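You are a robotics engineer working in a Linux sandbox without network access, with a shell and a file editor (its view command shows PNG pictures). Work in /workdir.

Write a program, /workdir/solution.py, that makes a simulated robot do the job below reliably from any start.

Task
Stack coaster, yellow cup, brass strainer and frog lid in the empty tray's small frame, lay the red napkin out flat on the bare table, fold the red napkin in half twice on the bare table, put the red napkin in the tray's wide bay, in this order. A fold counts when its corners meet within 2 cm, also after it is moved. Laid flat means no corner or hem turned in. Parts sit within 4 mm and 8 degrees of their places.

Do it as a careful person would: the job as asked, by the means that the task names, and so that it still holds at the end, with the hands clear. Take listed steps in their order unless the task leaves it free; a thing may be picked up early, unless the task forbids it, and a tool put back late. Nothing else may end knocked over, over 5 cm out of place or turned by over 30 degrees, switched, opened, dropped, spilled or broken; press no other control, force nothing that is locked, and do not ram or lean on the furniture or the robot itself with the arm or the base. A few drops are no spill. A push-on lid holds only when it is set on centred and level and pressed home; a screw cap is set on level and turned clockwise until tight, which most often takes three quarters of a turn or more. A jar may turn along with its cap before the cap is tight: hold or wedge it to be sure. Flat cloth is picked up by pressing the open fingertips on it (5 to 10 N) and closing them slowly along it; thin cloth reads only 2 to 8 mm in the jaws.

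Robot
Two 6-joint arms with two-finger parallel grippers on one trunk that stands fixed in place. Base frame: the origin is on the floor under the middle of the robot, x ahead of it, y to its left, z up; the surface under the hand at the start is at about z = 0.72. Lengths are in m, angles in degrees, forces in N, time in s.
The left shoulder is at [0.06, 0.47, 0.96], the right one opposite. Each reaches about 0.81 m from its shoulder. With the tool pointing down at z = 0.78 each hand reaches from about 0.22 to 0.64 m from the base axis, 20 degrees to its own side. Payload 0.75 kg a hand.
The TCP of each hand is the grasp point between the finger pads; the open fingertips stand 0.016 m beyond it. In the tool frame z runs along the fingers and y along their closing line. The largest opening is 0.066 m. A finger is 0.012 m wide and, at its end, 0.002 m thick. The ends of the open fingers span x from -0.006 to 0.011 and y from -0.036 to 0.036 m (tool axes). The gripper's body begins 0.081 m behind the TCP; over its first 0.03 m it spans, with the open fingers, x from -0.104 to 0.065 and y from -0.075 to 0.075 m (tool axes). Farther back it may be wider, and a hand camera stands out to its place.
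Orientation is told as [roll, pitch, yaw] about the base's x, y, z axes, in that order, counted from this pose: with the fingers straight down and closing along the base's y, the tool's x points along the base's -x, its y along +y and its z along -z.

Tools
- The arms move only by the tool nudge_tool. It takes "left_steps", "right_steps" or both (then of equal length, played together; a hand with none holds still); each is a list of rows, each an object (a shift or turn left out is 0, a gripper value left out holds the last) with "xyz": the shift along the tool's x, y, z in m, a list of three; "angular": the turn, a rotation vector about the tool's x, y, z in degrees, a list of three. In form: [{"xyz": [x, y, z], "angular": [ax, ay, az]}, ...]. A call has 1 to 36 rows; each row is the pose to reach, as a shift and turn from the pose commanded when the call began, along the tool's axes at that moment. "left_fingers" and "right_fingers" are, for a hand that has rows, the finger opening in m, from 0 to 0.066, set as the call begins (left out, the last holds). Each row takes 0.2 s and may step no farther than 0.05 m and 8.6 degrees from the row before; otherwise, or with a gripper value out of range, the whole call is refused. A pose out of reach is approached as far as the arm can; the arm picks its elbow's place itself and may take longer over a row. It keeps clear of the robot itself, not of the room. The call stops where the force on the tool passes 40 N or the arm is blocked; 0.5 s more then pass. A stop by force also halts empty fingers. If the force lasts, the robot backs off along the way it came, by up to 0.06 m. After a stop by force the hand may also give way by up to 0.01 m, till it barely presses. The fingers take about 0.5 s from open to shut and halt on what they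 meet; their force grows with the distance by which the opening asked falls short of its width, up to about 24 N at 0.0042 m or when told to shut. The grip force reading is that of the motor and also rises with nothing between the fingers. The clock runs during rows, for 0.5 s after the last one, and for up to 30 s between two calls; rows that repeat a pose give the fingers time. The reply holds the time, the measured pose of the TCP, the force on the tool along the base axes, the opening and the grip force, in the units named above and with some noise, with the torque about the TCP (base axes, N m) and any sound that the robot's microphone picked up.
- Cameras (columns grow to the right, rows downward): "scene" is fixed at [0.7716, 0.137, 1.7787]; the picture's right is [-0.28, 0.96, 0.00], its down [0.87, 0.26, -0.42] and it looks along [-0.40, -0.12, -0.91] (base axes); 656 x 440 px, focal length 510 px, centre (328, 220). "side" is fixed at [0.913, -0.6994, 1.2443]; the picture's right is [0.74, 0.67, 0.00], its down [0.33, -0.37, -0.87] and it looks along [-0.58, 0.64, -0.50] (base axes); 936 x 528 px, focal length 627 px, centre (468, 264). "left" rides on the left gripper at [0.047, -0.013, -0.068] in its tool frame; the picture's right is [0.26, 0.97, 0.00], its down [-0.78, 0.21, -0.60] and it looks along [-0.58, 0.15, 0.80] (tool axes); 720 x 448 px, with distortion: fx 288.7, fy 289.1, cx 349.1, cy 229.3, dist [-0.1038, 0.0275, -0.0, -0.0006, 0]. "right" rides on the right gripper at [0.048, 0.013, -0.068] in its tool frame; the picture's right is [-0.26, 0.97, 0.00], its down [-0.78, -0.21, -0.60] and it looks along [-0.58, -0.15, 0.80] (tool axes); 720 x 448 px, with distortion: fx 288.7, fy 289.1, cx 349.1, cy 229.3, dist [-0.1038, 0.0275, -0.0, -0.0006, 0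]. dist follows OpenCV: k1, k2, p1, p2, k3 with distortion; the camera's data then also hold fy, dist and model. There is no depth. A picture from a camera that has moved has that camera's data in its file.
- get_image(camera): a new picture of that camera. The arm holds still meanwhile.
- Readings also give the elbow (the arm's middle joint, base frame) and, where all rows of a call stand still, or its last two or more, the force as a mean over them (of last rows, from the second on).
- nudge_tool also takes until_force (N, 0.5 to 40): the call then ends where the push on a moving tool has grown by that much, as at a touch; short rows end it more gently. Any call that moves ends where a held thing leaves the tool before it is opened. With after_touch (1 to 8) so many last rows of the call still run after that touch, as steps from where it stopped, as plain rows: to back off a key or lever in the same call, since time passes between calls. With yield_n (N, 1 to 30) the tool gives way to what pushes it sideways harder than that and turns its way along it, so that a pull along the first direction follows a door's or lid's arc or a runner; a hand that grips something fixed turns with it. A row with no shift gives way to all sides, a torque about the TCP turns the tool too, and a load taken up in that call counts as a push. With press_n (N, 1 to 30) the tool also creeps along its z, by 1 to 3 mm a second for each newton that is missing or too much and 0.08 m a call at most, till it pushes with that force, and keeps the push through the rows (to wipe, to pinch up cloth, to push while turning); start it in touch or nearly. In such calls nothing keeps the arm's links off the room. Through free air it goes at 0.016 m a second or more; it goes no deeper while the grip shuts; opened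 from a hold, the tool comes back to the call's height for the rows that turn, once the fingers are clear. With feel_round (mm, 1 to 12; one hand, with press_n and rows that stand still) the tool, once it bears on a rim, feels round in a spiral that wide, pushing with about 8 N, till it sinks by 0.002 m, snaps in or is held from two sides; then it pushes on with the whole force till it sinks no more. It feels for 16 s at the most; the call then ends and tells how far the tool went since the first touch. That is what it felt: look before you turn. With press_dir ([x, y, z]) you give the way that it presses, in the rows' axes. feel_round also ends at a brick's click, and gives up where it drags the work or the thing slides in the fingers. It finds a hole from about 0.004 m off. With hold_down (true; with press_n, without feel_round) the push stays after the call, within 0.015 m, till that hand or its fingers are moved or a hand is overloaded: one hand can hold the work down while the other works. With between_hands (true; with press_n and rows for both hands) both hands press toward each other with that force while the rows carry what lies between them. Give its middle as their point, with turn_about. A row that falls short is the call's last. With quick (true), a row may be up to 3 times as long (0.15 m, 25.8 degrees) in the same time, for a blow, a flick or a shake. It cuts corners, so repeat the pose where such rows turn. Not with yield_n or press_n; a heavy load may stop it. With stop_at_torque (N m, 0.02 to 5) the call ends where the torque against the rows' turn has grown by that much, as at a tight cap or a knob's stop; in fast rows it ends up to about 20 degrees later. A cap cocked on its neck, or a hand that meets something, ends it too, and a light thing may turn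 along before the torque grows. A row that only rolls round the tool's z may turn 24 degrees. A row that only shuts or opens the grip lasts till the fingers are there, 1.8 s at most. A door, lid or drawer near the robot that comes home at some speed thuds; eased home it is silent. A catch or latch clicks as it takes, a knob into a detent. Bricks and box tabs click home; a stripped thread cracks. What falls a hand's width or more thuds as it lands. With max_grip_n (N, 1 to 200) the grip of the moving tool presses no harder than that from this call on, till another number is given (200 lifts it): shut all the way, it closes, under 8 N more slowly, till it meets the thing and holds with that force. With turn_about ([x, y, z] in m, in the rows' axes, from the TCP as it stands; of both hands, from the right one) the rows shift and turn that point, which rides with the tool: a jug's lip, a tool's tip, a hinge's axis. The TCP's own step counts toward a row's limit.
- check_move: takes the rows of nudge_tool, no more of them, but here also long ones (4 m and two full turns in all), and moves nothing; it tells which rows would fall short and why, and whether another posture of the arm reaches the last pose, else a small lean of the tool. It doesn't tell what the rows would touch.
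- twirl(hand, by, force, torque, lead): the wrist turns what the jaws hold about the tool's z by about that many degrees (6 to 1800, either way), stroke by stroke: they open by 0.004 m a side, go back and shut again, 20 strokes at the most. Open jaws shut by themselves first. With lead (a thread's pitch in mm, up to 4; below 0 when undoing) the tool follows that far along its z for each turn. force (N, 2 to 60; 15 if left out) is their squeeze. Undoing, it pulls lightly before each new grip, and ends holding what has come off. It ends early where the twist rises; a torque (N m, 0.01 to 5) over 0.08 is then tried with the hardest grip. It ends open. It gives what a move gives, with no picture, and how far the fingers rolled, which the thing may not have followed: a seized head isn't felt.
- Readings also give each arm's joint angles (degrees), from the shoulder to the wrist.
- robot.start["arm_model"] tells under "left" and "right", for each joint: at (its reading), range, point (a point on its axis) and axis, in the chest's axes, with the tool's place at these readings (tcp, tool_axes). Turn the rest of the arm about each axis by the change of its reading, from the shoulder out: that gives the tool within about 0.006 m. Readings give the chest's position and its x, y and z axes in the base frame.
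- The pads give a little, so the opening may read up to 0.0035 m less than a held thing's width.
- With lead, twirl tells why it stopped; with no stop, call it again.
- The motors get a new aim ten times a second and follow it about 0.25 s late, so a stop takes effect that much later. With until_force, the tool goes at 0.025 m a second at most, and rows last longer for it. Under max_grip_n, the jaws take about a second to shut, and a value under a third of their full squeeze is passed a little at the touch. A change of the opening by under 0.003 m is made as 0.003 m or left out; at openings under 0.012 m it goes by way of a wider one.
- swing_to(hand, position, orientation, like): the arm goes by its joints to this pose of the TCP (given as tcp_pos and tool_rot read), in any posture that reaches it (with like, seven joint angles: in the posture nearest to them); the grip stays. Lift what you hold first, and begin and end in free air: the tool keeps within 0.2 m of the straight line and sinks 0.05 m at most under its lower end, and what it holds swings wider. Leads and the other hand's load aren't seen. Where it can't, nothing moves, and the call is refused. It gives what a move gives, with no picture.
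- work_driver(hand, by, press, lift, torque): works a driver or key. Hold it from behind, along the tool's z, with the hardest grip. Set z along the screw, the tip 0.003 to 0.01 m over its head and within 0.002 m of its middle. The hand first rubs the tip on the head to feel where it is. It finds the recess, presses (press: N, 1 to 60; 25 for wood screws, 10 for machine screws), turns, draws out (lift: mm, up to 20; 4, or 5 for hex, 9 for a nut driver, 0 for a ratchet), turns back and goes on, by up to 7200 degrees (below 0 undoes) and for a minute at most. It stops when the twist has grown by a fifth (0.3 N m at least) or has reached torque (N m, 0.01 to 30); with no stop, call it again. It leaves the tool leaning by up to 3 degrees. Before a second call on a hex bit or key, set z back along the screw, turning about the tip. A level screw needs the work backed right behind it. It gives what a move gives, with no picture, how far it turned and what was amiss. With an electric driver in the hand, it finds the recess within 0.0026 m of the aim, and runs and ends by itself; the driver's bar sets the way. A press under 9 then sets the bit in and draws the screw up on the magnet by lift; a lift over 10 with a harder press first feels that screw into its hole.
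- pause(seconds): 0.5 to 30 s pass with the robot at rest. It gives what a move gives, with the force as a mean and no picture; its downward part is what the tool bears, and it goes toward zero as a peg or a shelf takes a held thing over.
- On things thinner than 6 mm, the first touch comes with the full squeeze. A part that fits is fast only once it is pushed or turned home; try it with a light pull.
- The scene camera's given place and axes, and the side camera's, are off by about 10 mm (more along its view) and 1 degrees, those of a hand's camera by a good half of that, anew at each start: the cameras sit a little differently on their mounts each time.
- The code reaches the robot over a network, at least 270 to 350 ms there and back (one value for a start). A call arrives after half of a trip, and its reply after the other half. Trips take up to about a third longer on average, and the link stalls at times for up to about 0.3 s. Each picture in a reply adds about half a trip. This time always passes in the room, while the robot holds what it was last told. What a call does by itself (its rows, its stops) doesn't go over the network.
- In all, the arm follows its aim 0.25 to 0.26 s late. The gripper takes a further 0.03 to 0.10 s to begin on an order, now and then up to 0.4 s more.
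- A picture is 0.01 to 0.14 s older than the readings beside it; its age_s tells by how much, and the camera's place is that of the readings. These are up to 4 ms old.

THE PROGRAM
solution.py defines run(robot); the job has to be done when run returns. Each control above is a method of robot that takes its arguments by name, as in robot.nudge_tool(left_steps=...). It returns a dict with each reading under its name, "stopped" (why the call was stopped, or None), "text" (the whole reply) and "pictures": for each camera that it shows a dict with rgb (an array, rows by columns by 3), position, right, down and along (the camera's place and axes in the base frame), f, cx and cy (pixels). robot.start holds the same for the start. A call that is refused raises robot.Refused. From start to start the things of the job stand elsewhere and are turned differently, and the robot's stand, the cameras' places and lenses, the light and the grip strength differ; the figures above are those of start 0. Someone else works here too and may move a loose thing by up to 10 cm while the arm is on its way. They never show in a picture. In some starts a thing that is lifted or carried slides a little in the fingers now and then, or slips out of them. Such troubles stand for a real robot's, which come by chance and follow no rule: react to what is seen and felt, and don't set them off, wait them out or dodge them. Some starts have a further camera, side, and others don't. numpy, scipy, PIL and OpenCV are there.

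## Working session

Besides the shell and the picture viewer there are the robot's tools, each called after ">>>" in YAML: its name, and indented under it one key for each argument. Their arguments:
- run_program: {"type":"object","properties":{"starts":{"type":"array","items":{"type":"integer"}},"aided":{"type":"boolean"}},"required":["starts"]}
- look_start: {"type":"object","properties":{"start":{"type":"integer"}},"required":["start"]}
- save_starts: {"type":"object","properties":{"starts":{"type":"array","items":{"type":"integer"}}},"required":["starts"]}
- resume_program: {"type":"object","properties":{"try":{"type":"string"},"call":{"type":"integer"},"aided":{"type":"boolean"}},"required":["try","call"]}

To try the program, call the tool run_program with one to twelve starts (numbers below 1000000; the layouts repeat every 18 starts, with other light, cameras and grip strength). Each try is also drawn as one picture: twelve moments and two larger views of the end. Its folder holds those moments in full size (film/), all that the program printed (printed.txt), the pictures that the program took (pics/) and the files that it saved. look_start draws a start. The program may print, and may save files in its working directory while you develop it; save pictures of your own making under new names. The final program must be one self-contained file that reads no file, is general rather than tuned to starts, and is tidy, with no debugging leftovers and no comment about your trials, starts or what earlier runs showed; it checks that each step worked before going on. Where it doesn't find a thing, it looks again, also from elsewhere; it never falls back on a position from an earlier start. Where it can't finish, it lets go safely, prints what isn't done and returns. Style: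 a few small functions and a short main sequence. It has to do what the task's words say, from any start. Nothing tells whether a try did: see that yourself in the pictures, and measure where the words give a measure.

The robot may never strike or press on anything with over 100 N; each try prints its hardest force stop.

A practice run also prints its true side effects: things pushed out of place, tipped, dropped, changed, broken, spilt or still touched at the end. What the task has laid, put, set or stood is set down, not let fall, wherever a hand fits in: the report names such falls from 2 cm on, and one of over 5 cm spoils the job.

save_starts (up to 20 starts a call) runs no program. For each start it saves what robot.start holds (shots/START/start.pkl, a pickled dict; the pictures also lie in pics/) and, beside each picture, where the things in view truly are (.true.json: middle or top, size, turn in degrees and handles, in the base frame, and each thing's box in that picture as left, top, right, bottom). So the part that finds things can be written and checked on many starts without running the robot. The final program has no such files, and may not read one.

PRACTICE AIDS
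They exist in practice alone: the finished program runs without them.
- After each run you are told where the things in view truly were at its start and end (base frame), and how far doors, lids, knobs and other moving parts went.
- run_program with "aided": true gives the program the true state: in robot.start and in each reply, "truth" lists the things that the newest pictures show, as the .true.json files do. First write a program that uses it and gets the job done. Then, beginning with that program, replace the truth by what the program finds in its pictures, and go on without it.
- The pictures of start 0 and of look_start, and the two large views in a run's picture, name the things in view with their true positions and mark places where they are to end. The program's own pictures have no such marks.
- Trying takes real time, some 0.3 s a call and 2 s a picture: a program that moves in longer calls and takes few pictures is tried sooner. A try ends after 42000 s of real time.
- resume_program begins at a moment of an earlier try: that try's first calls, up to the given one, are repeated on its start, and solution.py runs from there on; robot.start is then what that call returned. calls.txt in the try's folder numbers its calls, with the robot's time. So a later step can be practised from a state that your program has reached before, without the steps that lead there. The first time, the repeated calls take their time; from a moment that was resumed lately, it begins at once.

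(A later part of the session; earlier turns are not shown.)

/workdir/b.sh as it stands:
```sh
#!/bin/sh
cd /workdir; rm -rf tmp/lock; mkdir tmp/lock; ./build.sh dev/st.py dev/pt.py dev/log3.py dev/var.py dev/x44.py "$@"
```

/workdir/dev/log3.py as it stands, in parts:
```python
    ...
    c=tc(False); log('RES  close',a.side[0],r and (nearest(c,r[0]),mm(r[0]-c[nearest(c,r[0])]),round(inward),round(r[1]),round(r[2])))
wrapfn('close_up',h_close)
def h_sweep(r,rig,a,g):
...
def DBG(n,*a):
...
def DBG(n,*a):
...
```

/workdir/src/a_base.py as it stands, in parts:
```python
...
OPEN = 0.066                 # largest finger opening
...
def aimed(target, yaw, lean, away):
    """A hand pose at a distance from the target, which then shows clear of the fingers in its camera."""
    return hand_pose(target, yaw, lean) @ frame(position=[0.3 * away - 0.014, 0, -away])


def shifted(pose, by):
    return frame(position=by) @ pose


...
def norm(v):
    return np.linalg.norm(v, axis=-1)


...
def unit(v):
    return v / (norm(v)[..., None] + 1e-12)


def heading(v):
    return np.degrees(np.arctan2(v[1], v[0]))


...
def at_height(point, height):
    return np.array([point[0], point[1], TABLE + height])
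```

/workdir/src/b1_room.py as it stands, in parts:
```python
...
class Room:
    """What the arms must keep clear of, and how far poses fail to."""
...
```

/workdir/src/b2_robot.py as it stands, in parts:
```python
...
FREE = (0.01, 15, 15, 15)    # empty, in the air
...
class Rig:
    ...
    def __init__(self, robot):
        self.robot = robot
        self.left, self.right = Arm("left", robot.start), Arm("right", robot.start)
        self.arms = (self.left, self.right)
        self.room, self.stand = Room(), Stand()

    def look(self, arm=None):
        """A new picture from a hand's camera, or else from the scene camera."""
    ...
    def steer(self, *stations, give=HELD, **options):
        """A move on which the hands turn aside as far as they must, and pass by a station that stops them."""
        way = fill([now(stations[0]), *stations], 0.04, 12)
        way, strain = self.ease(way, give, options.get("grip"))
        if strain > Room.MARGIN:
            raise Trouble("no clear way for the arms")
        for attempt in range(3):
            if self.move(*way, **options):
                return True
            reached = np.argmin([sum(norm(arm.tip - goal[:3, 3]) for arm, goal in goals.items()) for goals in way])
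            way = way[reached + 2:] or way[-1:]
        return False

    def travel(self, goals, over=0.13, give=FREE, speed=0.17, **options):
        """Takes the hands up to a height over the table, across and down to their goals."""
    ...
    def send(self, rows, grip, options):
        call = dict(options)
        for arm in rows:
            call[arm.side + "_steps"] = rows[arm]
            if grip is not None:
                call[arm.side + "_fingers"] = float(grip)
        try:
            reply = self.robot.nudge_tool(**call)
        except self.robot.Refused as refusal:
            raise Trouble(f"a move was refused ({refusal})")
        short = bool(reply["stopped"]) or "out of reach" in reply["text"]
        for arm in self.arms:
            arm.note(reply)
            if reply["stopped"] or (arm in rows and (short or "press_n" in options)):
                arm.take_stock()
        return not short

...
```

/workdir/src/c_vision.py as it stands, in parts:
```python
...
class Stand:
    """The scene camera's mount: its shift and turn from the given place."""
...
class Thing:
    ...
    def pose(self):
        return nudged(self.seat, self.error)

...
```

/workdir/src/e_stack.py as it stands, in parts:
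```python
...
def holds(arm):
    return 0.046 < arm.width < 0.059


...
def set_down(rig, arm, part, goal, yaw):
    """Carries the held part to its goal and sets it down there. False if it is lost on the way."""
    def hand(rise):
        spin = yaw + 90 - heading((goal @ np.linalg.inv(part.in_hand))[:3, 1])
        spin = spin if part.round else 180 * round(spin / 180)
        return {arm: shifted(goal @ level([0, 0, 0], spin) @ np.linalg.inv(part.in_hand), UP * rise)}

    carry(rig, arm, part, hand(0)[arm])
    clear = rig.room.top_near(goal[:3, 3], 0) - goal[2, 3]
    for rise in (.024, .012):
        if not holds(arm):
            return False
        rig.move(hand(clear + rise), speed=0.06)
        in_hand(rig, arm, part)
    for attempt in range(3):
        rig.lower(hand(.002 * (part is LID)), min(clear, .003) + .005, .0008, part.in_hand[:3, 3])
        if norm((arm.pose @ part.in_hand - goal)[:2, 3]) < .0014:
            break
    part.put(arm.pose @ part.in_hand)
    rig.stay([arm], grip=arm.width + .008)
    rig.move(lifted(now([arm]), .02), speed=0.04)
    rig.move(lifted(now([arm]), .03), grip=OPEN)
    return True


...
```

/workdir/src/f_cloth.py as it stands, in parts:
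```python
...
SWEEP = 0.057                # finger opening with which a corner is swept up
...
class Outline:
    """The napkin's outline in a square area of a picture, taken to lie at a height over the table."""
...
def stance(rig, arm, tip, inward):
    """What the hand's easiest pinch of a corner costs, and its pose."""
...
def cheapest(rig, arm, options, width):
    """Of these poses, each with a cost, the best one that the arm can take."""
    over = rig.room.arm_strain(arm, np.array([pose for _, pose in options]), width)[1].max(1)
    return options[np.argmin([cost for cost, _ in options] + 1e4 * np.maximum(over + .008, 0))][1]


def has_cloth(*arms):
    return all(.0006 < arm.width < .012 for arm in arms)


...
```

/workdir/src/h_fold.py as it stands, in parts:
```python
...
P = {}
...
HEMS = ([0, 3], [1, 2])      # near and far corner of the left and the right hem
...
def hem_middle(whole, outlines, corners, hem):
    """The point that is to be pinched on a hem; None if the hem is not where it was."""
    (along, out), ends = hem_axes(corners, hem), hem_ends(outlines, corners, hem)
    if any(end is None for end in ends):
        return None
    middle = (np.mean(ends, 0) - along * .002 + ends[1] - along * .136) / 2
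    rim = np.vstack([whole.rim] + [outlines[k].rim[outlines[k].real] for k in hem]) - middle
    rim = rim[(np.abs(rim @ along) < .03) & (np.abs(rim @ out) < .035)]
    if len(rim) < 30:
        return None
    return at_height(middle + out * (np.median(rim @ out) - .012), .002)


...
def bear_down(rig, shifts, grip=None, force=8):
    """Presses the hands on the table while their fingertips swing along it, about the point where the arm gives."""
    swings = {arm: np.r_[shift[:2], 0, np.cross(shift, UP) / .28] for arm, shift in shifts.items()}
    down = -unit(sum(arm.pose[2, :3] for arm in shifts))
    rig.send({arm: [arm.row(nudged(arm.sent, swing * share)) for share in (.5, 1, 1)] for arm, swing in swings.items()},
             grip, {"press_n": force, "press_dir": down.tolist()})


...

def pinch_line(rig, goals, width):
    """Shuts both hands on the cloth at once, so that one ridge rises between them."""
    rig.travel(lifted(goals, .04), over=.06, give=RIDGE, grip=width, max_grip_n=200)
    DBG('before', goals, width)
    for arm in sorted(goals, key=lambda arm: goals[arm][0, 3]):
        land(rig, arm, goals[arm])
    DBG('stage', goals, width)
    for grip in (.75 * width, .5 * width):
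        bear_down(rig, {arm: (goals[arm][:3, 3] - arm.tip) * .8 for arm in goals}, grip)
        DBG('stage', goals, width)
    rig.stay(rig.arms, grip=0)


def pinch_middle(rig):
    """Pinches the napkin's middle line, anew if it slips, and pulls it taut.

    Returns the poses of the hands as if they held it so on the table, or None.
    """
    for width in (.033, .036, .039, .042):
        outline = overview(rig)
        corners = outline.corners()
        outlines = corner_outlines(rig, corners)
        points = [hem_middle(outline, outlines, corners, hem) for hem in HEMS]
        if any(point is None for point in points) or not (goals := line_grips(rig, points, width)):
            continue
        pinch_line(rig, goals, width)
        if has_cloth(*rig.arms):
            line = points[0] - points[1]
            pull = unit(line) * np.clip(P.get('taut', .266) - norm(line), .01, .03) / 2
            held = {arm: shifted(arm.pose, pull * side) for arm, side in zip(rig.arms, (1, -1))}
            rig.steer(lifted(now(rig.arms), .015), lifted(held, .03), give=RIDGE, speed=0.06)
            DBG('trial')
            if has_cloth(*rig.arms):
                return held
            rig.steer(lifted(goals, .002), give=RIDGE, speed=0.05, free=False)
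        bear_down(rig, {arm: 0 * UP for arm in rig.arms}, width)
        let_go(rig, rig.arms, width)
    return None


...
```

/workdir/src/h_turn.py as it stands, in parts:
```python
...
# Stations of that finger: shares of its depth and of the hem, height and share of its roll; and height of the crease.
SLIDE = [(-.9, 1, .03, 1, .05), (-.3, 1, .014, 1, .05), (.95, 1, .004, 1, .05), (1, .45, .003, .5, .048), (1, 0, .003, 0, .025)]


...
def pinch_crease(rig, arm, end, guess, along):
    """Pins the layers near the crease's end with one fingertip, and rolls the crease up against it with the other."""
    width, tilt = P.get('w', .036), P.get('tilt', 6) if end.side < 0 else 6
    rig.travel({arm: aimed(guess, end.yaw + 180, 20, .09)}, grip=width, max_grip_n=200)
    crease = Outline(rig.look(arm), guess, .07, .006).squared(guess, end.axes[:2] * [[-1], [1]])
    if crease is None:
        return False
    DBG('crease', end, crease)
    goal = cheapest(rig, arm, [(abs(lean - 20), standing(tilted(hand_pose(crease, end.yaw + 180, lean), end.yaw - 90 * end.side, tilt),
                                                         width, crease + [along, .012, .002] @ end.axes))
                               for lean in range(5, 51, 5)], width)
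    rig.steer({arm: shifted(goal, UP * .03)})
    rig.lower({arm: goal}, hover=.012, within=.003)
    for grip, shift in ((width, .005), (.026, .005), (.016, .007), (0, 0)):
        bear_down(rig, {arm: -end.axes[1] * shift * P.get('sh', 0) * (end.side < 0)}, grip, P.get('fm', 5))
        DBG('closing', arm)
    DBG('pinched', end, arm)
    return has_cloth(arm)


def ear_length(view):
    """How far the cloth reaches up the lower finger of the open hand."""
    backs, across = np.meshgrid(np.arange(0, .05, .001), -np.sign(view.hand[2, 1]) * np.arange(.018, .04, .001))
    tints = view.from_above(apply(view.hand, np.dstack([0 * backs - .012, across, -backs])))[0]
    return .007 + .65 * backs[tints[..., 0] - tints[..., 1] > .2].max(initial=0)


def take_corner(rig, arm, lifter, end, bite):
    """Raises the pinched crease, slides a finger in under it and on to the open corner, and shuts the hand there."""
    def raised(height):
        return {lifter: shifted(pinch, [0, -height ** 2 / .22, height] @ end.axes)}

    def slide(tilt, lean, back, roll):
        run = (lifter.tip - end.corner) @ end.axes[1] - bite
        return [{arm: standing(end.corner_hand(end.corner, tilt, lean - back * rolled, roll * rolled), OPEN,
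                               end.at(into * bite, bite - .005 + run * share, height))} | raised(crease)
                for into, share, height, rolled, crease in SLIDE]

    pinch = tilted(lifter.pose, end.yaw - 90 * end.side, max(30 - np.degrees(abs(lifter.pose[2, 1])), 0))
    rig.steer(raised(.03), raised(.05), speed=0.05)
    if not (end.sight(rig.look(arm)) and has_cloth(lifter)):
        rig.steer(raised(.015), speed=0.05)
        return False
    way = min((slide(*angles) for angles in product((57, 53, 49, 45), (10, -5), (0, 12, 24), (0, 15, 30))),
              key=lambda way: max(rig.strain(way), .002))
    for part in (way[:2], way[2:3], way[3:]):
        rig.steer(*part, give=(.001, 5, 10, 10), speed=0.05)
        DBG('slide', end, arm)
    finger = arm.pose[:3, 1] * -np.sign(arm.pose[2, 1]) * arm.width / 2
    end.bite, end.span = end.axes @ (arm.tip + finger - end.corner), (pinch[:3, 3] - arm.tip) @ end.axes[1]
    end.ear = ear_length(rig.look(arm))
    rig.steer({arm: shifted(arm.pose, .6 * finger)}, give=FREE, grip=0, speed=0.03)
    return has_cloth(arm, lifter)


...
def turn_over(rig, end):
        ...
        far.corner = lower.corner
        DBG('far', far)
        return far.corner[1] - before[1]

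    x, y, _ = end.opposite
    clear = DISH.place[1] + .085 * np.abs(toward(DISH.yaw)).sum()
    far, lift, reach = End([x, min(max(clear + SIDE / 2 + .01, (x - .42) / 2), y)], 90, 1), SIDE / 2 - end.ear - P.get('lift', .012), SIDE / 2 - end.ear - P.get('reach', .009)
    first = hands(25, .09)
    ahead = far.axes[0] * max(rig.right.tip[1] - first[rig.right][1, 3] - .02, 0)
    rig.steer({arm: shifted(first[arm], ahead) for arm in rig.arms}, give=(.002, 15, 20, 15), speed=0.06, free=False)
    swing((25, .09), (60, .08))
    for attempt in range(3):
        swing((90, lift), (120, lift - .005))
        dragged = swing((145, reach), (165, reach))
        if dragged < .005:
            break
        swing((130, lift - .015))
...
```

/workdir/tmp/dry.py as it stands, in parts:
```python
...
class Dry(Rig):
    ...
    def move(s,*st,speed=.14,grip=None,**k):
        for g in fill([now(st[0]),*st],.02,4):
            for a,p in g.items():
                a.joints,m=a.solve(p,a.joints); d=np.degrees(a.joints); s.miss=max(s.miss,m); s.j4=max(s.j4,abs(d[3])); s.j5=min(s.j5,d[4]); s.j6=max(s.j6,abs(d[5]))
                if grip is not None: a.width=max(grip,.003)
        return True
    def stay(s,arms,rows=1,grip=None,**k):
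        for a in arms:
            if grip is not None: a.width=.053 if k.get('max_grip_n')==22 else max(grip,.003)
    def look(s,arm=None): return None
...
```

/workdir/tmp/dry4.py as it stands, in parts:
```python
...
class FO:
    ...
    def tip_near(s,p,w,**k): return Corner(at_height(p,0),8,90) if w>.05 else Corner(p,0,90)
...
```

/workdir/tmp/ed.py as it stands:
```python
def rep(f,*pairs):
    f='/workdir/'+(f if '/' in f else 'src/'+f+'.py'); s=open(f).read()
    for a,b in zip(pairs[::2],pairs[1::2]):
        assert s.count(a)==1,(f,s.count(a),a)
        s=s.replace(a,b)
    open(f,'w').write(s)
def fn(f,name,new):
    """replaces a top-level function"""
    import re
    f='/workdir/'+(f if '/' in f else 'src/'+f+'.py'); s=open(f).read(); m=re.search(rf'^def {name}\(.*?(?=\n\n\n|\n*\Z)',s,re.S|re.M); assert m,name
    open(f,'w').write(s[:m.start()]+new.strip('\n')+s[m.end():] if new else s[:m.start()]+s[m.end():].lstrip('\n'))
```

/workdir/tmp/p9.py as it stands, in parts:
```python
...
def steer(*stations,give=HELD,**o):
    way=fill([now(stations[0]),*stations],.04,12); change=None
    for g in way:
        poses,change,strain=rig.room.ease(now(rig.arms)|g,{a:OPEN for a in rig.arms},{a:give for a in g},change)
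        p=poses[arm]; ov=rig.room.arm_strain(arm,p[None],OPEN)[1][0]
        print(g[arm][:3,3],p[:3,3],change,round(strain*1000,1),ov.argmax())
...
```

View /workdir/tmp/v.png

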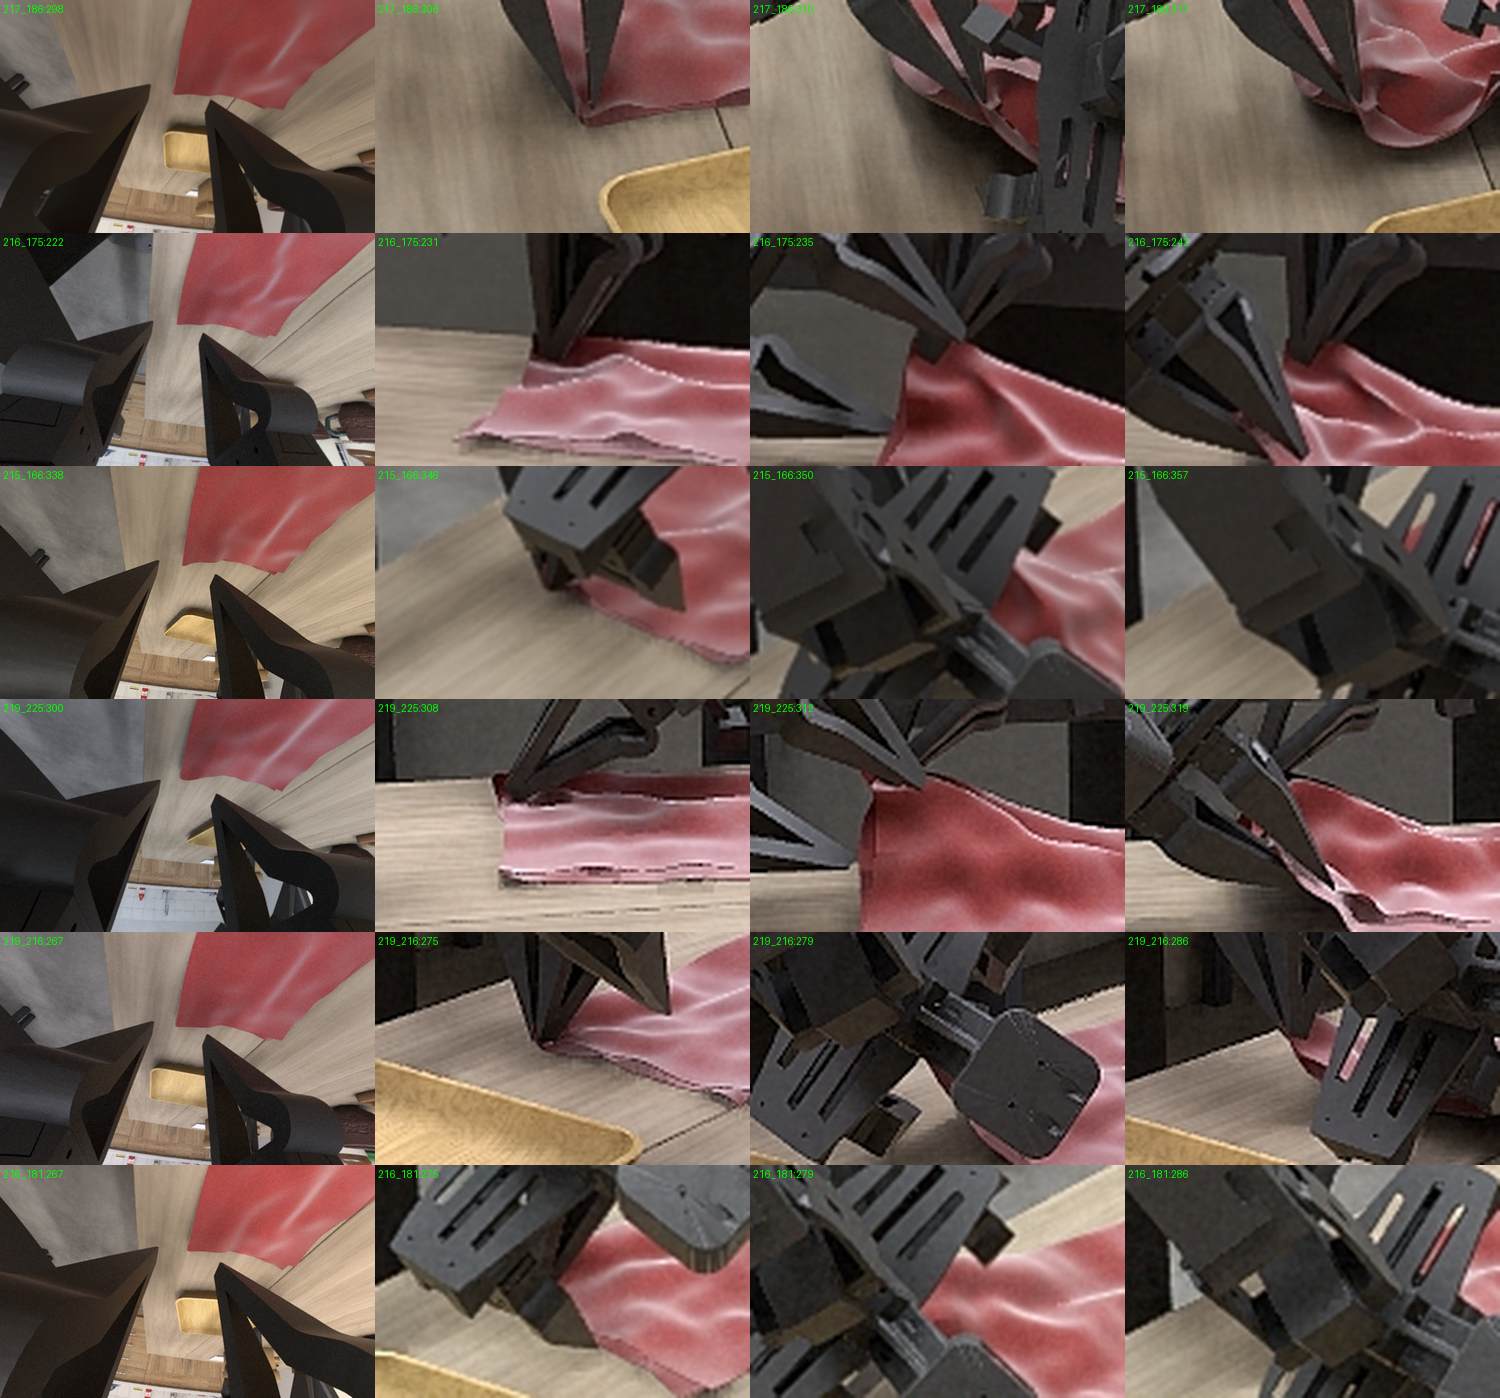

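```bash
cd /workdir && cp -r src bak/src_219
cd tmp && cat > e221.py <<'E'
from ed import *
fn('f_cloth','close_up','''def viewpoint(rig, arm, point, yaw, lean, away):
    """A pose in reach, at about this heading and lean, from which the hand sees a point on the table."""
    return cheapest(rig, arm, [(abs(aside) + more, aimed(at_height(point, 0), yaw + aside, lean + more, away))
                               for aside in range(-40, 41, 10) for more in range(0, 46, 5)], OPEN)


def close_up(rig, arm, tip, inward):
    """Looks at a corner with the hand, and returns where its tip truly is; None if it is not there."""
    yaw = heading(stance(rig, arm, tip, inward)[1][:3, 1]) - 90
    for lean, away in ((-5, .08), (15, .12)):
        rig.travel({arm: viewpoint(rig, arm, tip, yaw, lean, away)}, over=.1, grip=SWEEP)
        if corner := Outline(rig.look(arm), tip, .07).tip_near(tip, .03, widest=140):
            return corner
    return None
''')
rep('b2_robot','''            if self.move(*way, **options):
                return True
''','''            if (through := self.move(*way, **options)) or self.slipped:
                return through
''','''        short = bool(''','''        self.slipped = "left the tool" in (reply["stopped"] or "") and any(arm.width > .04 for arm in rows)
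        short = bool(''','''        self.room, self.stand = Room(), Stand()
''','''        self.room, self.stand = Room(), Stand()
        self.slipped = False         # whether the last call ended with a part slipping out of the fingers
''')
rep('e_stack','''        if not holds(arm):
            return False
        rig.move(hand''','''        if not holds(arm):
            rig.stay([arm], grip=OPEN)
            return False
        rig.move(hand''')
rep('h_fold','''    middle = (np.mean(ends, 0) - along * .002 + ends[1] - along * .136) / 2
''','''    middle = (np.mean(ends, 0) + ends[1]) / 2 - along * (.069 if hem == HEMS[0] else P.get('aimr', .0665))
''','''def pinch_line(rig, goals, width):
    """Shuts both hands on the cloth at once, so that one ridge rises between them."""''','''def pinch_line(rig, goals, taut, width):
    """Shuts both hands on the cloth while they draw it taut, so that one straight ridge rises between them."""''',
'''    for grip in (.75 * width, .5 * width):
        bear_down(rig, {arm: (goals[arm][:3, 3] - arm.tip) * .8 for arm in goals}, grip)
''','''    for grip, share in zip(P.get('grips', (.88, .7, .45)), P.get('pulls', (.7, .3, 0))):
        shifts = {arm: (taut[arm] - goal)[:3, 3] * share + goal[:3, 1] * ((goal[:3, 3] - arm.tip) @ goal[:3, 1]) * .8
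                  for arm, goal in goals.items()}
        bear_down(rig, shifts, grip * width)
''','''        pinch_line(rig, goals, width)
        if has_cloth(*rig.arms):
            line = points[0] - points[1]
            pull = unit(line) * np.clip(P.get('taut', .266) - norm(line), .01, .03) / 2
            held = {arm: shifted(arm.pose, pull * side) for arm, side in zip(rig.arms, (1, -1))}
''','''        line = points[0] - points[1]
        pull = unit(line) * np.clip(P.get('taut', .26) - norm(line), .01, .03) / 2
        held = {arm: shifted(goals[arm], pull * side) for arm, side in zip(rig.arms, (1, -1))}
        pinch_line(rig, goals, held, width)
        if has_cloth(*rig.arms):
''','''(np.median(rim @ out) - .012)''','''(np.median(rim @ out) - .014)''')
rep('h_turn','''SLIDE = [(-.9, 1, .03, 1, .05), (-.3, 1, .014, 1, .05), (.95, 1, .004, 1, .05), (1, .45, .003, .5, .048), (1, 0, .003, 0, .025)]
''','''SLIDE = [(-.9, 1, .03, 1, .05), (-.3, 1, .014, 1, .05), (.95, 1, .004, 1, .05), (1, 1, .028, 1, .05), (1, .45, .02, .5, .04), (1, 0, .014, 0, .025)]
''','''    rig.travel({arm: aimed(guess, end.yaw + 180, 20, .09)}, grip''','''    rig.travel({arm: viewpoint(rig, arm, guess, end.yaw + 180, 20, .09)}, grip''',
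'''roll * rolled), OPEN,
''','''roll * rolled), OPEN if into < 1 else slit,
''','''    def slide(tilt, lean, back, roll):''','''    slit = P.get('slit', .006) if end.side > 0 else P.get('slit3', .009)

    def slide(tilt, lean, back, roll):''',
'''    for part in (way[:2], way[2:3], way[3:]):
        rig.steer(*part, give=(.001, 5, 10, 10), speed=0.05)
        DBG('slide', end, arm)
    finger = arm.pose[:3, 1] * -np.sign(arm.pose[2, 1]) * arm.width / 2
    end.bite, end.span = end.axes @ (arm.tip + finger - end.corner), (pinch[:3, 3] - arm.tip) @ end.axes[1]
    end.ear = ear_length(rig.look(arm))
    rig.steer({arm: shifted(arm.pose, .6 * finger)}, give=FREE, grip=0, speed=0.03)
''','''    for part, grip in ((way[:2], OPEN), (way[2:3], OPEN), (way[3:4], slit), (way[4:], slit)):
        rig.steer(*part, give=(.001, 5, 10, 10), speed=0.05, grip={arm: grip})
        DBG('slide', end, arm)
    end.bite, end.span = end.axes @ (arm.tip - end.corner), (pinch[:3, 3] - arm.tip) @ end.axes[1]
    end.ear = bite + .006
    rig.stay([arm], grip=0)
''')
E
python3 e221.py; cd ..; grep -n "pinch_line\|close_up" dev/log3.py | cut -c1-300; sed -n 54,100p dev/log3.py | cut -c1-330; cat dev/hooks.py | cut -c1-240
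```

```text
12:wrapfn('close_up',h_close)
49:wrapfn('pinch_line',h_pl)
def pics(rig,*arms):
    if P.get('pics',1):
        for a in arms: SPY[0].get_image(camera=a.side)
def DBG(n,*a):
    rig=HAS['rig']; _DBG(n,*a)
    if n=='end': end=a[0]; c=HAS['c0']=O4(tc()); log('RES end',end.side,mm(end.corner[:2]),round(end.yaw),EU(end,c-end.corner))
    if n=='pressed': log('RES  pressed',a[0].side[0],mm((a[0].tip-a[1][:3,3])@a[1][:3,:3]),mtilt(a[0]))
    if n=='release': c=tc(); rig.look(a[0]); log('RES  release',show(a[0].pose),mm([a[0].tip[2]-TABLE]),inhand(a[0],c[nearest(c,a[0].tip)]),*sides(c))
    if n=='hang':
        c=tc()[HAS['o1']]; h=np.array([rig.left.tip]*2+[rig.right.tip]*2); rig.look(rig.left)
        log('RES  hang T-B',mm((c[1::2]-c[::2])[:,:2]),'y',mm((c-h)[:,1]),'x',mm((c-h)[:,0]),'z',mm(c[:,2]-TABLE),mm([norm(h[0]-h[2])]))
    if n=='closing': HAS.setdefault('cl',[]).append((mm(a[0].tip-TRAY.place),mtilt(a[0]))); pics(rig,a[0])
    if n=='pulled': c=tc(False); log('RES  pulled',round(a[1]),a[0] and (nearest(c,a[0][0]),mm(a[0][0]-c[nearest(c,a[0][0])]),round(a[0][1]),round(a[0][2])),mm([norm(c[1]-c[2]),c[1][0]-rig.room.edge]),mm((c-lay_site(rig.room))[:,:2]))
    if n=='crease': log('RES  crease',EU(a[0],a[1]-a[0].corner)[:2])
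    if n=='pinched': end,A=a; c=O4(tc()); log('RES  pinched',A.width,show(A.pose),EU(end,A.tip-end.corner),'moved',EU(end,(c-HAS['c0'])[held_idx(end)]),[(EU(end,np.array(t)/1000+TRAY.place-end.corner)[1],m) for t,m in HAS.pop('cl')])
    if n=='sight': end,s=a; c=O4(tc(False)); log('RES  sight',s is not None and (EU(end,s-end.corner)[:2],[EU(end,p-s) for p in c if norm(p-s)<.05]))
    if n=='slide': end,B=a; c=O4(tc()); log('RES  slide',show(B.pose),jj(B),EU(end,lowtip(B)-end.corner),EU(end,c[held_idx(end)]-end.corner)); pics(rig,B)
    if n=='far':
        far=a[0]; c=O4(tc()); o=far.corner; log('RES  far',mm(o[:2]),'c',EU(far,c-o),'tips',[EU(far,x.tip-o) for x in rig.arms],[show(x.pose) for x in rig.arms],[x.width for x in rig.arms])
    if n=='off': c=O4(tc()); o=at_height(c[:2].mean(0),0); log('RES  off',mm(o[:2]),mm(c-o),'tip',mm(a[0].tip-o))
    if n=='carry':
        c=O4(tc()); L=rig.left; log('RES  carry',a[0],L.width,show(L.pose),mm(L.tip-TRAY.place),[inhand(L,p) for p in c])
        if P.get('pics',1): SPY[0].get_image(camera='scene')
    if n=='taken':
        end,r=a; B=rig.arms[::end.side][1]; c=O4(tc()); pics(rig,B); log('RES  taken',r,[x.width for x in rig.arms],[inhand(B,p) for p in c[2 if end.side>0 else 0:]],r and mm([*end.bite[:2],end.span,end.ear]))
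    if n=='hem': c=tc(False); log('RES  hem',a[0] and [(nearest(c,t[0]),int(1000*norm(t[0]-c[nearest(c,t[0])]))) for t in a[0].values()],mm((c-lay_site(rig.room))[:,:2]))
def h_room(r,rig): log('RES room',fin(tc()),mm(tc(False).mean(0)-TRAY.place))
wrapfn('make_room',h_room)
def h_drag(r,rig,p,by): log('RES  tow',mm(p[:2]),mm(by[:2]),mm(tc()[:,:2]))
wrapfn('tow',h_drag)
def fin(c): c=O4(c); return f"3D {wide(c)} xy {wide(c*[1,1,0])} {mm(c-at_height(c.mean(0),0))}"
def h_f2(r,rig): log('RES F2',r,fin(tc())); shot()
def h_stow(r,rig):
    top(HAS['view'],apply(TRAY.pose,[0,.02,0]),.01); c=tc(); t=SPY[0].T['red napkin']; g=(TRAY.place-tfoot(TRAY))*[1,1,0]; bay=apply(TRAY.pose,[0,.044,0])
    b=(np.array(t['corners'])+g-bay)[:,:2]; log('RES STOW',fin(c),'box',mm(b.min(0)),mm(b.max(0)),tn())
def staged(name,hook,tag):
    wrapfn(name,hook); f=globals()[name]
    def g(rig,*a):
        r=f(rig,*a)
        sv(tag,args=a)
        return r
    globals()[name]=g
staged('lay_out',h_lay,'laid'); staged('fold_once',h_f1,'t1'); staged('fold_again',h_f2,'t2')
# ---- dev hooks
import sys, re, pickle, os, time, builtins, traceback
np.set_printoptions(precision=4,suppress=True,linewidth=200)
T0=time.time(); LOGF=open('dev.txt','w')
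def log(*a):
    print(*a,file=LOGF); LOGF.flush()
class Spy:
    def __init__(s,robot):
        s.r=robot; s.start=robot.start; s.Refused=robot.Refused; s.n=0; s.T={}; s.last=robot.start; s.see(robot.start); s.pics=[]
    def see(s,r):
        for t in r.get('truth',[]) or []: s.T[t['name']]=t
    def nudge_tool(s,**k):
        s.n+=1; r=s.r.nudge_tool(**k); s.see(r); s.last=r
        hs=[h for h in ('left','right') if h+'_steps' in k]
        log(f"#{s.n} t={r['t']} rt={time.time()-T0:.0f}",len(k[hs[0]+'_steps']),{a:b for a,b in k.items() if 'steps' not in a},*[f"{h[0]}:{r[h+'_tcp_pos']}{r[h+'_tool_rot']} F{r[h+'_force']} w{r[h+'_grip_width']}" for h in hs],r['stopped'] 
        return r
    def get_image(s,**k):
        s.n+=1; r=s.r.get_image(**k); s.see(r); log(f'#{s.n} pic',k)
        s.pics.append((s.n,k['camera'],{a:b for a,b in s.last.items() if a not in('pictures','arm_model')},{a:b for a,b in r['pictures'][k['camera']].items() if a!='rgb'},r.get('truth')))
        return r
    def __getattr__(s,a):
        def f(**k):
            s.n+=1; r=getattr(s.r,a)(**k); log(f'#{s.n}',a,r['text'][:300] if a=='check_move' else ''); return r
        return f
def load_cal(rig,run):
    for arm in rig.arms:
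        p=pickle.load(open(f'/workdir/{run}/p2_{arm.side}.pkl','rb'))[0]
        arm.error=np.r_[p[:6],p[18:21],p[6:12]]
        arm.error[4]+=p[16]*0.0
def nap(R,*cams):
    for c in cams or ['scene']: R.get_image(camera=c)
    t=R.T['red napkin']; log('NAP',t['own_corners'],t['lies_open'],t['top_z']); return np.array(t['own_corners'])
JL=[]
_move=Rig.move
def _spy_move(self,*st,**k):
    pre={a:(a.joints.copy(),a.play.copy()) for a in st[0]}; ok=_move(self,*st,**k)
    for a,g in st[-1].items():
        log('   miss',a.side[0],((a.tip-g[:3,3])*1000).round(1))
    return ok
Rig.move=_spy_move
def devrig(robot,run='runs/003_start0',start=0):
    R=Spy(robot)
    if 'arm_model' not in R.start:
        log('no arm model'); R.start=dict(R.start); R.start['arm_model']=pickle.load(open(f'/workdir/shots/{start}/start.pkl','rb'))['arm_model']
    rig=Rig(R)
    if run: load_cal(rig,run)
    import glob,json
    T={t['name']:t for f in glob.glob(f'/workdir/shots/{start}/pics/*.true.json') for t in json.load(open(f))['things']}
    t=np.array(T['guest tray']['centre']); d=T['bamboo dish']; room=rig.room
    room.put('tray',t,[.095,.14,.008]); room.put('stack',[t[0],t[1]-.0915,.775],[.026,.026,.055])
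    room.put('dish',d['centre'],[.086,.086,.011],d['yaw']); room.put('crate',[t[0]+.115+.2,t[1]+.04+.2,.875],[.2,.2,.155])
    return R,rig
def diag(c,i):
    d=unit(unit((c[i-1]-c[i])*[1,1,0])+unit((c[(i+1)%4]-c[i])*[1,1,0])); return d
def sides(c): return (norm((c-np.roll(c,-1,0))[:,:2])*1000).round(), (norm((c-np.roll(c,2,0))[:2,:2])*1000).round()
def hview(R,arm): return View(R.get_image(camera=arm.side)['pictures'][arm.side],arm)
def redpts(v,h=.002):
    t=v.tints-v.mount.wood; m=((t[...,0]-t[...,1]>.3)&(v.rgb[...,0]>50)&(t[...,1]<.05)).astype(np.uint8); m=cv2.morphologyEx(m,cv2.MORPH_OPEN,np.ones((3,3)))
    cs=cv2.findContours(m,cv2.RETR_EXTERNAL,cv2.CHAIN_APPROX_NONE)[0]
    return v.ground(max(cs,key=cv2.contourArea)[:,0],h)
def popq():
    L=open('/workdir/dev/q.txt').read().strip().split('\n'); open('/workdir/dev/q.txt','w').write('\n'.join(L[1:])+'\n'); log('RES Q',L[0]); return eval(L[0])
EDGE=.011; FLOOR={'left':.0005,'right':.005}
def cpose(p,yaw,lean):
    g=hand_pose(np.zeros(3),yaw,lean); return shifted(g,np.array(p)-apply(g,[EDGE,0,0]))
def spose(a,corner,yaw,lean,bite,z=0):
    for le in np.arange(lean,61,2.):
        inn=min(.017,.003/np.tan(np.radians(max(le,1))))
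        g=cpose(at_height(np.array([corner[0],corner[1],0])+toward(yaw)*(bite-inn),FLOOR[a.side]+z),yaw,le)
        if norm(apply(g,[0,0,-.216])-a.shoulder)<.572: return g
    log('RES FAR',a.side,corner,yaw,z); return g
def up(G,z): return {a:shifted(g,UP*z) for a,g in G.items()}
def dsweep(R,rig,G,w=.05,press=6,pic=False,**k):
    rig.move(up(G,.06),up(G,.02),grip=w); rig.move(up(G,-.001),speed=.05,free=False)
    for a,g in G.items():
        d0=(a.tip-g[:3,3])*1000
        rig.press(a,press,3); d1=(a.tip-g[:3,3])*1000
        if pic: R.get_image(camera=a.side)
        rig.press(a,press,2,0)
        log('RES sweep',a.side,d0.round(),d1.round(),((a.tip-g[:3,3])*1000).round(),'w',a.width)
        if pic: R.get_image(camera=a.side)
    return all(a.width>.0006 for a in G)
def pair(rig,mid,psi,half,z,lean,bite=.023,spread=45):
    """poses that put the held corners at mid +- half across heading psi"""
    mid=np.array([mid[0],mid[1],0]); le=lean if np.ndim(lean) else (lean,lean)
    return {a:spose(a,mid+s*half*toward(psi+90),psi-s*spread,l,bite,z) for a,s,l in zip(rig.arms,(1,-1),le)}
def seecorner(R,a,guess,yaw,h=.004,r=.05):
    P=redpts(hview(R,a),h); P=P[norm((P-guess)[:,:2])<r]; p=P[np.argmin(P@toward(yaw))]; log('RES see',a.side,((p-guess)*1000).round()[:2]); return p
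def scenepts(R):
    return redpts(View(R.get_image(camera='scene')['pictures']['scene'],Stand()))
def span(rig): return norm(rig.left.tip-rig.right.tip)
def rpose(a,p,yaw,lean):
    """nearest pose in reach"""
    best=None
    for dy in (0,10,-10,20,-20,30,-30,40,-40):
        for le in np.arange(lean,50,3.):
            g=hand_pose(p,yaw+dy,le)
            if norm(apply(g,[0,0,-.216])-a.shoulder)<.57:
                cost=abs(dy)+1.2*(le-lean)
                if best is None or cost<best[0]: best=(cost,g)
                break
    if best is None: log('RES FAR',a.side,p); return g
    return best[1]
def tips(rig,mid,psi,half,z,lean,spread=45):
    return {a:rpose(a,at_height(np.array([*mid[:2],0])+s*half*toward(psi+90),z+FLOOR[a.side]),psi-s*spread,lean) for a,s in zip(rig.arms,(1,-1))}
def spread4(c): return (max(norm(a-b) for a in c for b in c)*1000).round(), ((c-c.mean(0))*1000).round().tolist()
def tilted0(tip,yaw,to,tilt):
    """heading yaw, fingers tilted toward heading `to`"""
    return frame(turn(-toward(to+90)*np.radians(tilt))@hand_pose(tip,yaw)[:3,:3],tip)
def mm(v): return (np.asarray(v)*1000).round().astype(int).tolist()
def loc(v,psi): return mm(np.asarray(v)@level([0,0,0],psi)[:3,:3])
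def show(P):
    z=P[:3,2]; return f"hd{heading(P[:3,1])-90:.0f} t{np.degrees(np.arccos(min(1,-z[2]))):.0f}>{heading(z):.0f}"
_ease=Rig.ease
def _spy_ease(self,st,*a,**k):
    e,w=_ease(self,st,*a,**k); log('RES  STRAIN' if w>.003 and sys._getframe(1).f_code.co_name=='steer' else '   ease',round(w*1000,1),[show(p) for p in e[-1].values()]); return e,w
Rig.ease=_spy_ease
def rolled(a,low,h,tilt,w,cam=1):
    """lower fingertip at low, pointing toward heading h"""
    v=toward(h)*np.cos(np.radians(tilt))+UP*np.sin(np.radians(tilt))
    return tilted(np.array(low)+v*(w/2+.002),h+90*cam,h,tilt)
NAMES={'guest tray':TRAY,'bamboo dish':DISH,'wooden coaster':COASTER,'yellow guest cup':CUP,'brass strainer':STRAINER,'frog lid':LID}

TN={v:k for k,v in NAMES.items()}; SPY=[]
def tfoot(th):
    t=SPY[0].T.get(TN[th]); return np.array([*t['centre'][:2],t['foot_top_z'][0]]) if t else np.full(3,np.nan)
def trel(th):
    """true foot relative to the true seat"""
    t=SPY[0].T.get(TN[th]); return mm(tfoot(th)-tfoot(TRAY)-[0,-.094,SEAT[th]]),t.get('tilt'),round(wrap(t['yaw']+90,180),1) if th is COASTER else ''
def wrapfn(name,after):
    f=globals()[name]
    def g(*a,**k):
        try: r=f(*a,**k)
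        except Trouble as e: log('RES',name,'Trouble',e); raise
        try: after(r,*a,**k)
        except Exception: log('RES hookerr',traceback.format_exc()[-300:])
        return r
    globals()[name]=g
def dump(R): pickle.dump(({k:v for k,v in R.start.items() if k!='pictures'},R.pics),open('log.pkl','wb'))
```

```bash
cd /workdir/tmp && cat > e222.py <<'E'
from ed import *
rep('h_turn','''    for part, grip in ((way[:2], OPEN), (way[2:3], OPEN), (way[3:4], slit), (way[4:], slit)):
        rig.steer(*part, give=(.001, 5, 10, 10), speed=0.05, grip={arm: grip})
''','''    for part, grip in ((way[:2], None), (way[2:3], None), ([{arm: way[3][arm]}], slit), (way[4:], None)):
        rig.steer(*part, give=(.001, 5, 10, 10), speed=0.05, grip=grip)
''')
fn('h_turn','ear_length','')
E
python3 e222.py; cd ..; sed -n 44,49p dev/log3.py | cut -c1-200; grep -n -B4 -A3 "^def take_corner" src/h_turn.py; sed -i 's/def h_pl(r,rig,goals,width)/def h_pl(r,rig,goals,taut,width)/' dev/log3.py; python3 tmp/dry3.py 0 2 9 12 16 7
```

```text
def h_f1(r,rig):
    c=tc(); o=HAS['o1']; log('RES F1',r,'T-B left',mm(c[o[1]]-c[o[0]]),'right',mm(c[o[3]]-c[o[2]])); shot()
def h_pl(r,rig,goals,*_):
    c=tc(); ax=HAS['ax']; o=HAS['o1']; log('RES  tilts',*HAS['tl'].values())
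    log('RES pinch',[round(a.width*1000,1) for a in rig.arms],'hand',mm([(a.tip-g[:3,3])@ax for a,g in goals.items()]),'moved',mm((c-HAS['c0'])[o]@ax),'now',mm([(c[i]-x.tip)@ax for i,x in zip(o,HAS['o
wrapfn('pinch_line',h_pl)
59-    DBG('pinched', end, arm)
60-    return has_cloth(arm)
61-
62-
63:def take_corner(rig, arm, lifter, end, bite):
64-    """Raises the pinched crease, slides a finger in under it and on to the open corner, and shuts the hand there."""
65-    def raised(height):
66-        return {lifter: shifted(pinch, [0, -height ** 2 / .22, height] @ end.axes)}
0 [0.33  0.027] | pin hd-90 t21>-74 | sli hd-21 t51>111 | sli | sli | sli | far S7 | far | far | far | off | 
    y0.017 | pin hd90 t21>74 | sli hd44 t56>-95 | sli | sli | sli | up | lay | lay | lay | off
2 [0.373 0.042] | pin hd-90 t21>-74 | sli hd-21 t50>108 | sli | sli | sli | far | far | far | far | off | 
    y0.039 | pin hd90 t21>74 | sli hd47 t58>-92 | sli | sli | sli | up | lay | lay | lay | off
9 [ 0.305 -0.073] | pin hd-90 t45>-84 | sli hd-39 t53>105 | sli | sli | sli | far | far | far | far | off | 
    y0.005 | pin hd90 t12>59 | sli hd22 t55>-110 | sli | sli | sli | up | lay | lay | lay | off
12 [0.373 0.12 ] | pin hd-90 t21>-74 | sli hd-47 t58>92 | sli | sli | sli | far | far | far | far | off | 
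    y0.058 | pin hd90 t21>74 | sli hd47 t58>-92 | sli | sli | sli | up | lay | lay | lay | off
16 [ 0.305 -0.026] | pin hd-90 t31>-80 | sli hd-39 t48>96 | sli | sli | sli | far | far | far | far | off | 
    y0.005 | pin hd90 t16>69 | sli hd24 t59>-109 | sli | sli | sli | up | lay | lay | lay | off
7 [0.33  0.025] | pin hd-90 t21>-74 | sli hd-39 t53>105 | sli | sli | sli | far S6 | far | far | far | off | 
    y0.017 | pin hd90 t21>74 | sli hd44 t56>-95 | sli | sli | sli | up | lay | lay | lay | off
```

```bash
cd /workdir; V=1 python3 tmp/dry3.py 0 7 | cut -c1-260; grep -n "state" runs/217_start186/dev.txt; sed -n 290,296p runs/217_start186/calls.txt | cut -c1-100
```

```text
    2 6 [('l:platform25', 7), ('l:span', 2), ('l:platform24', 0)] [([0.34, -0.195, 0.764], -54, 55, -41), ([0.449, -0.192, 0.762], 0, 54, 78)]
0 [0.33  0.027] | pin hd-90 t21>-74 | sli hd-21 t51>111 | sli | sli | sli | far S7 | far | far | far | off | 
    y0.017 | pin hd90 t21>74 | sli hd44 t56>-95 | sli | sli | sli | up | lay | lay | lay | off
    2 6 [('l:platform25', 6), ('l:span', 2), ('r:lid27', 0)] [([0.341, -0.195, 0.763], -54, 55, -42), ([0.449, -0.192, 0.762], 0, 54, 78)]
7 [0.33  0.025] | pin hd-90 t21>-74 | sli hd-39 t53>105 | sli | sli | sli | far S6 | far | far | far | off | 
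    y0.017 | pin hd90 t21>74 | sli hd44 t56>-95 | sli | sli | sli | up | lay | lay | lay | off
436:RES state stacked 206
549:RES state laid 257
674:RES state t1 292
788:RES state t2 339
290 556.9 s get_image
291 557.7 s get_image
292 559.0 s nudge_tool
293 559.4 s get_image
294 560.3 s get_image
295 561.1 s get_image
296 566.0 s nudge_tool
```

```bash
cd /workdir; sed -i 's/first\[rig.right\]\[1, 3\] - .02, 0)/first[rig.right][1, 3] - .04, 0)/' src/h_turn.py; python3 tmp/dry3.py 0 7 10 | cut -c1-160; echo "dict(pics=1)" > dev/q.txt; ./b.sh
```

```text
0 [0.33  0.027] | pin hd-90 t21>-74 | sli hd-21 t51>111 | sli | sli | sli | far | far | far | far | off | 
    y0.017 | pin hd90 t21>74 | sli hd44 t56>-95 | sli | sli | sli | up | lay | lay | lay | off
7 [0.33  0.025] | pin hd-90 t21>-74 | sli hd-39 t53>105 | sli | sli | sli | far | far | far | far | off | 
    y0.017 | pin hd90 t21>74 | sli hd44 t56>-95 | sli | sli | sli | up | lay | lay | lay | off
10 [ 0.305 -0.075] | pin hd-90 t45>-84 | sli hd-39 t53>105 | sli | sli | sli | far | far | far | far | off | 
    y0.005 | pin hd90 t12>59 | sli hd22 t55>-110 | sli | sli | sli | up | lay | lay | lay | off
2204 solution.py
```

>>> resume_program:
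  try: "runs/217_start186"
  call: 292
  aided: true

```text
start 186: the program ran to its end; ended at 765 s after 124 calls; force stops 2, the hardest at 40 N; side effects: none; picture: runs/220_start186/film.png
truly, at the start (base frame, m): wooden coaster middle [0.521, 0.301, 0.728], turned -104.0 degrees; yellow guest cup middle [0.517, 0.064, 0.745], turned 151.0 degrees; brass strainer middle [0.365, 0.107, 0.736], turned -150.0 degrees; frog lid middle [0.296, 0.016, 0.737], turned 139.0 degrees; red napkin middle [0.418, -0.284, 0.738], its own corners [[0.331, -0.224, 0.749], [0.35, -0.361, 0.748], [0.507, -0.345, 0.725], [0.477, -0.197, 0.73]], 31% lying open; bare table top [0.443, 0.04, 0.72], turned -90.0 degrees; tray's wide bay top [0.335, 0.364, 0.726], turned -90.0 degrees; guest tray middle [0.335, 0.32, 0.728], turned -90.0 degrees; bamboo dish middle [0.421, -0.285, 0.731], turned -80.0 degrees; spare wooden slat middle [0.642, 0.385, 0.886], turned -90.0 degrees; white tea cup middle [0.652, 0.458, 0.872], turned 145.0 degrees; white-rimmed tasting cup middle [0.745, 0.153, 0.754], turned -160.0 degrees; box lid middle [0.57, -0.53, 0.806], turned -85.0 degrees; purple-banded tea cup middle [0.615, 0.535, 0.876], turned 171.0 degrees
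truly, at the end (base frame, m): wooden coaster middle [0.336, 0.224, 0.734], turned -90.0 degrees; yellow guest cup middle [0.335, 0.224, 0.765], turned 124.0 degrees; brass strainer middle [0.336, 0.223, 0.784], turned -142.0 degrees; frog lid middle [0.335, 0.223, 0.811], turned -160.0 degrees; red napkin middle [0.342, 0.353, 0.73], its own corners [[0.407, 0.426, 0.729], [0.41, 0.417, 0.727], [0.409, 0.409, 0.735], [0.41, 0.418, 0.729]], 27% lying open; bare table top [0.443, 0.04, 0.72], turned -90.0 degrees; tray's wide bay top [0.335, 0.363, 0.726], turned -90.0 degrees; guest tray middle [0.335, 0.319, 0.728], turned -90.0 degrees; bamboo dish middle [0.421, -0.285, 0.731], turned -80.0 degrees
truly, parts that move: tea scale tare button slides from 0 (shut) to 2 (open) mm: -0 at the start, -0 to -0 on the way, -0 at the end
```

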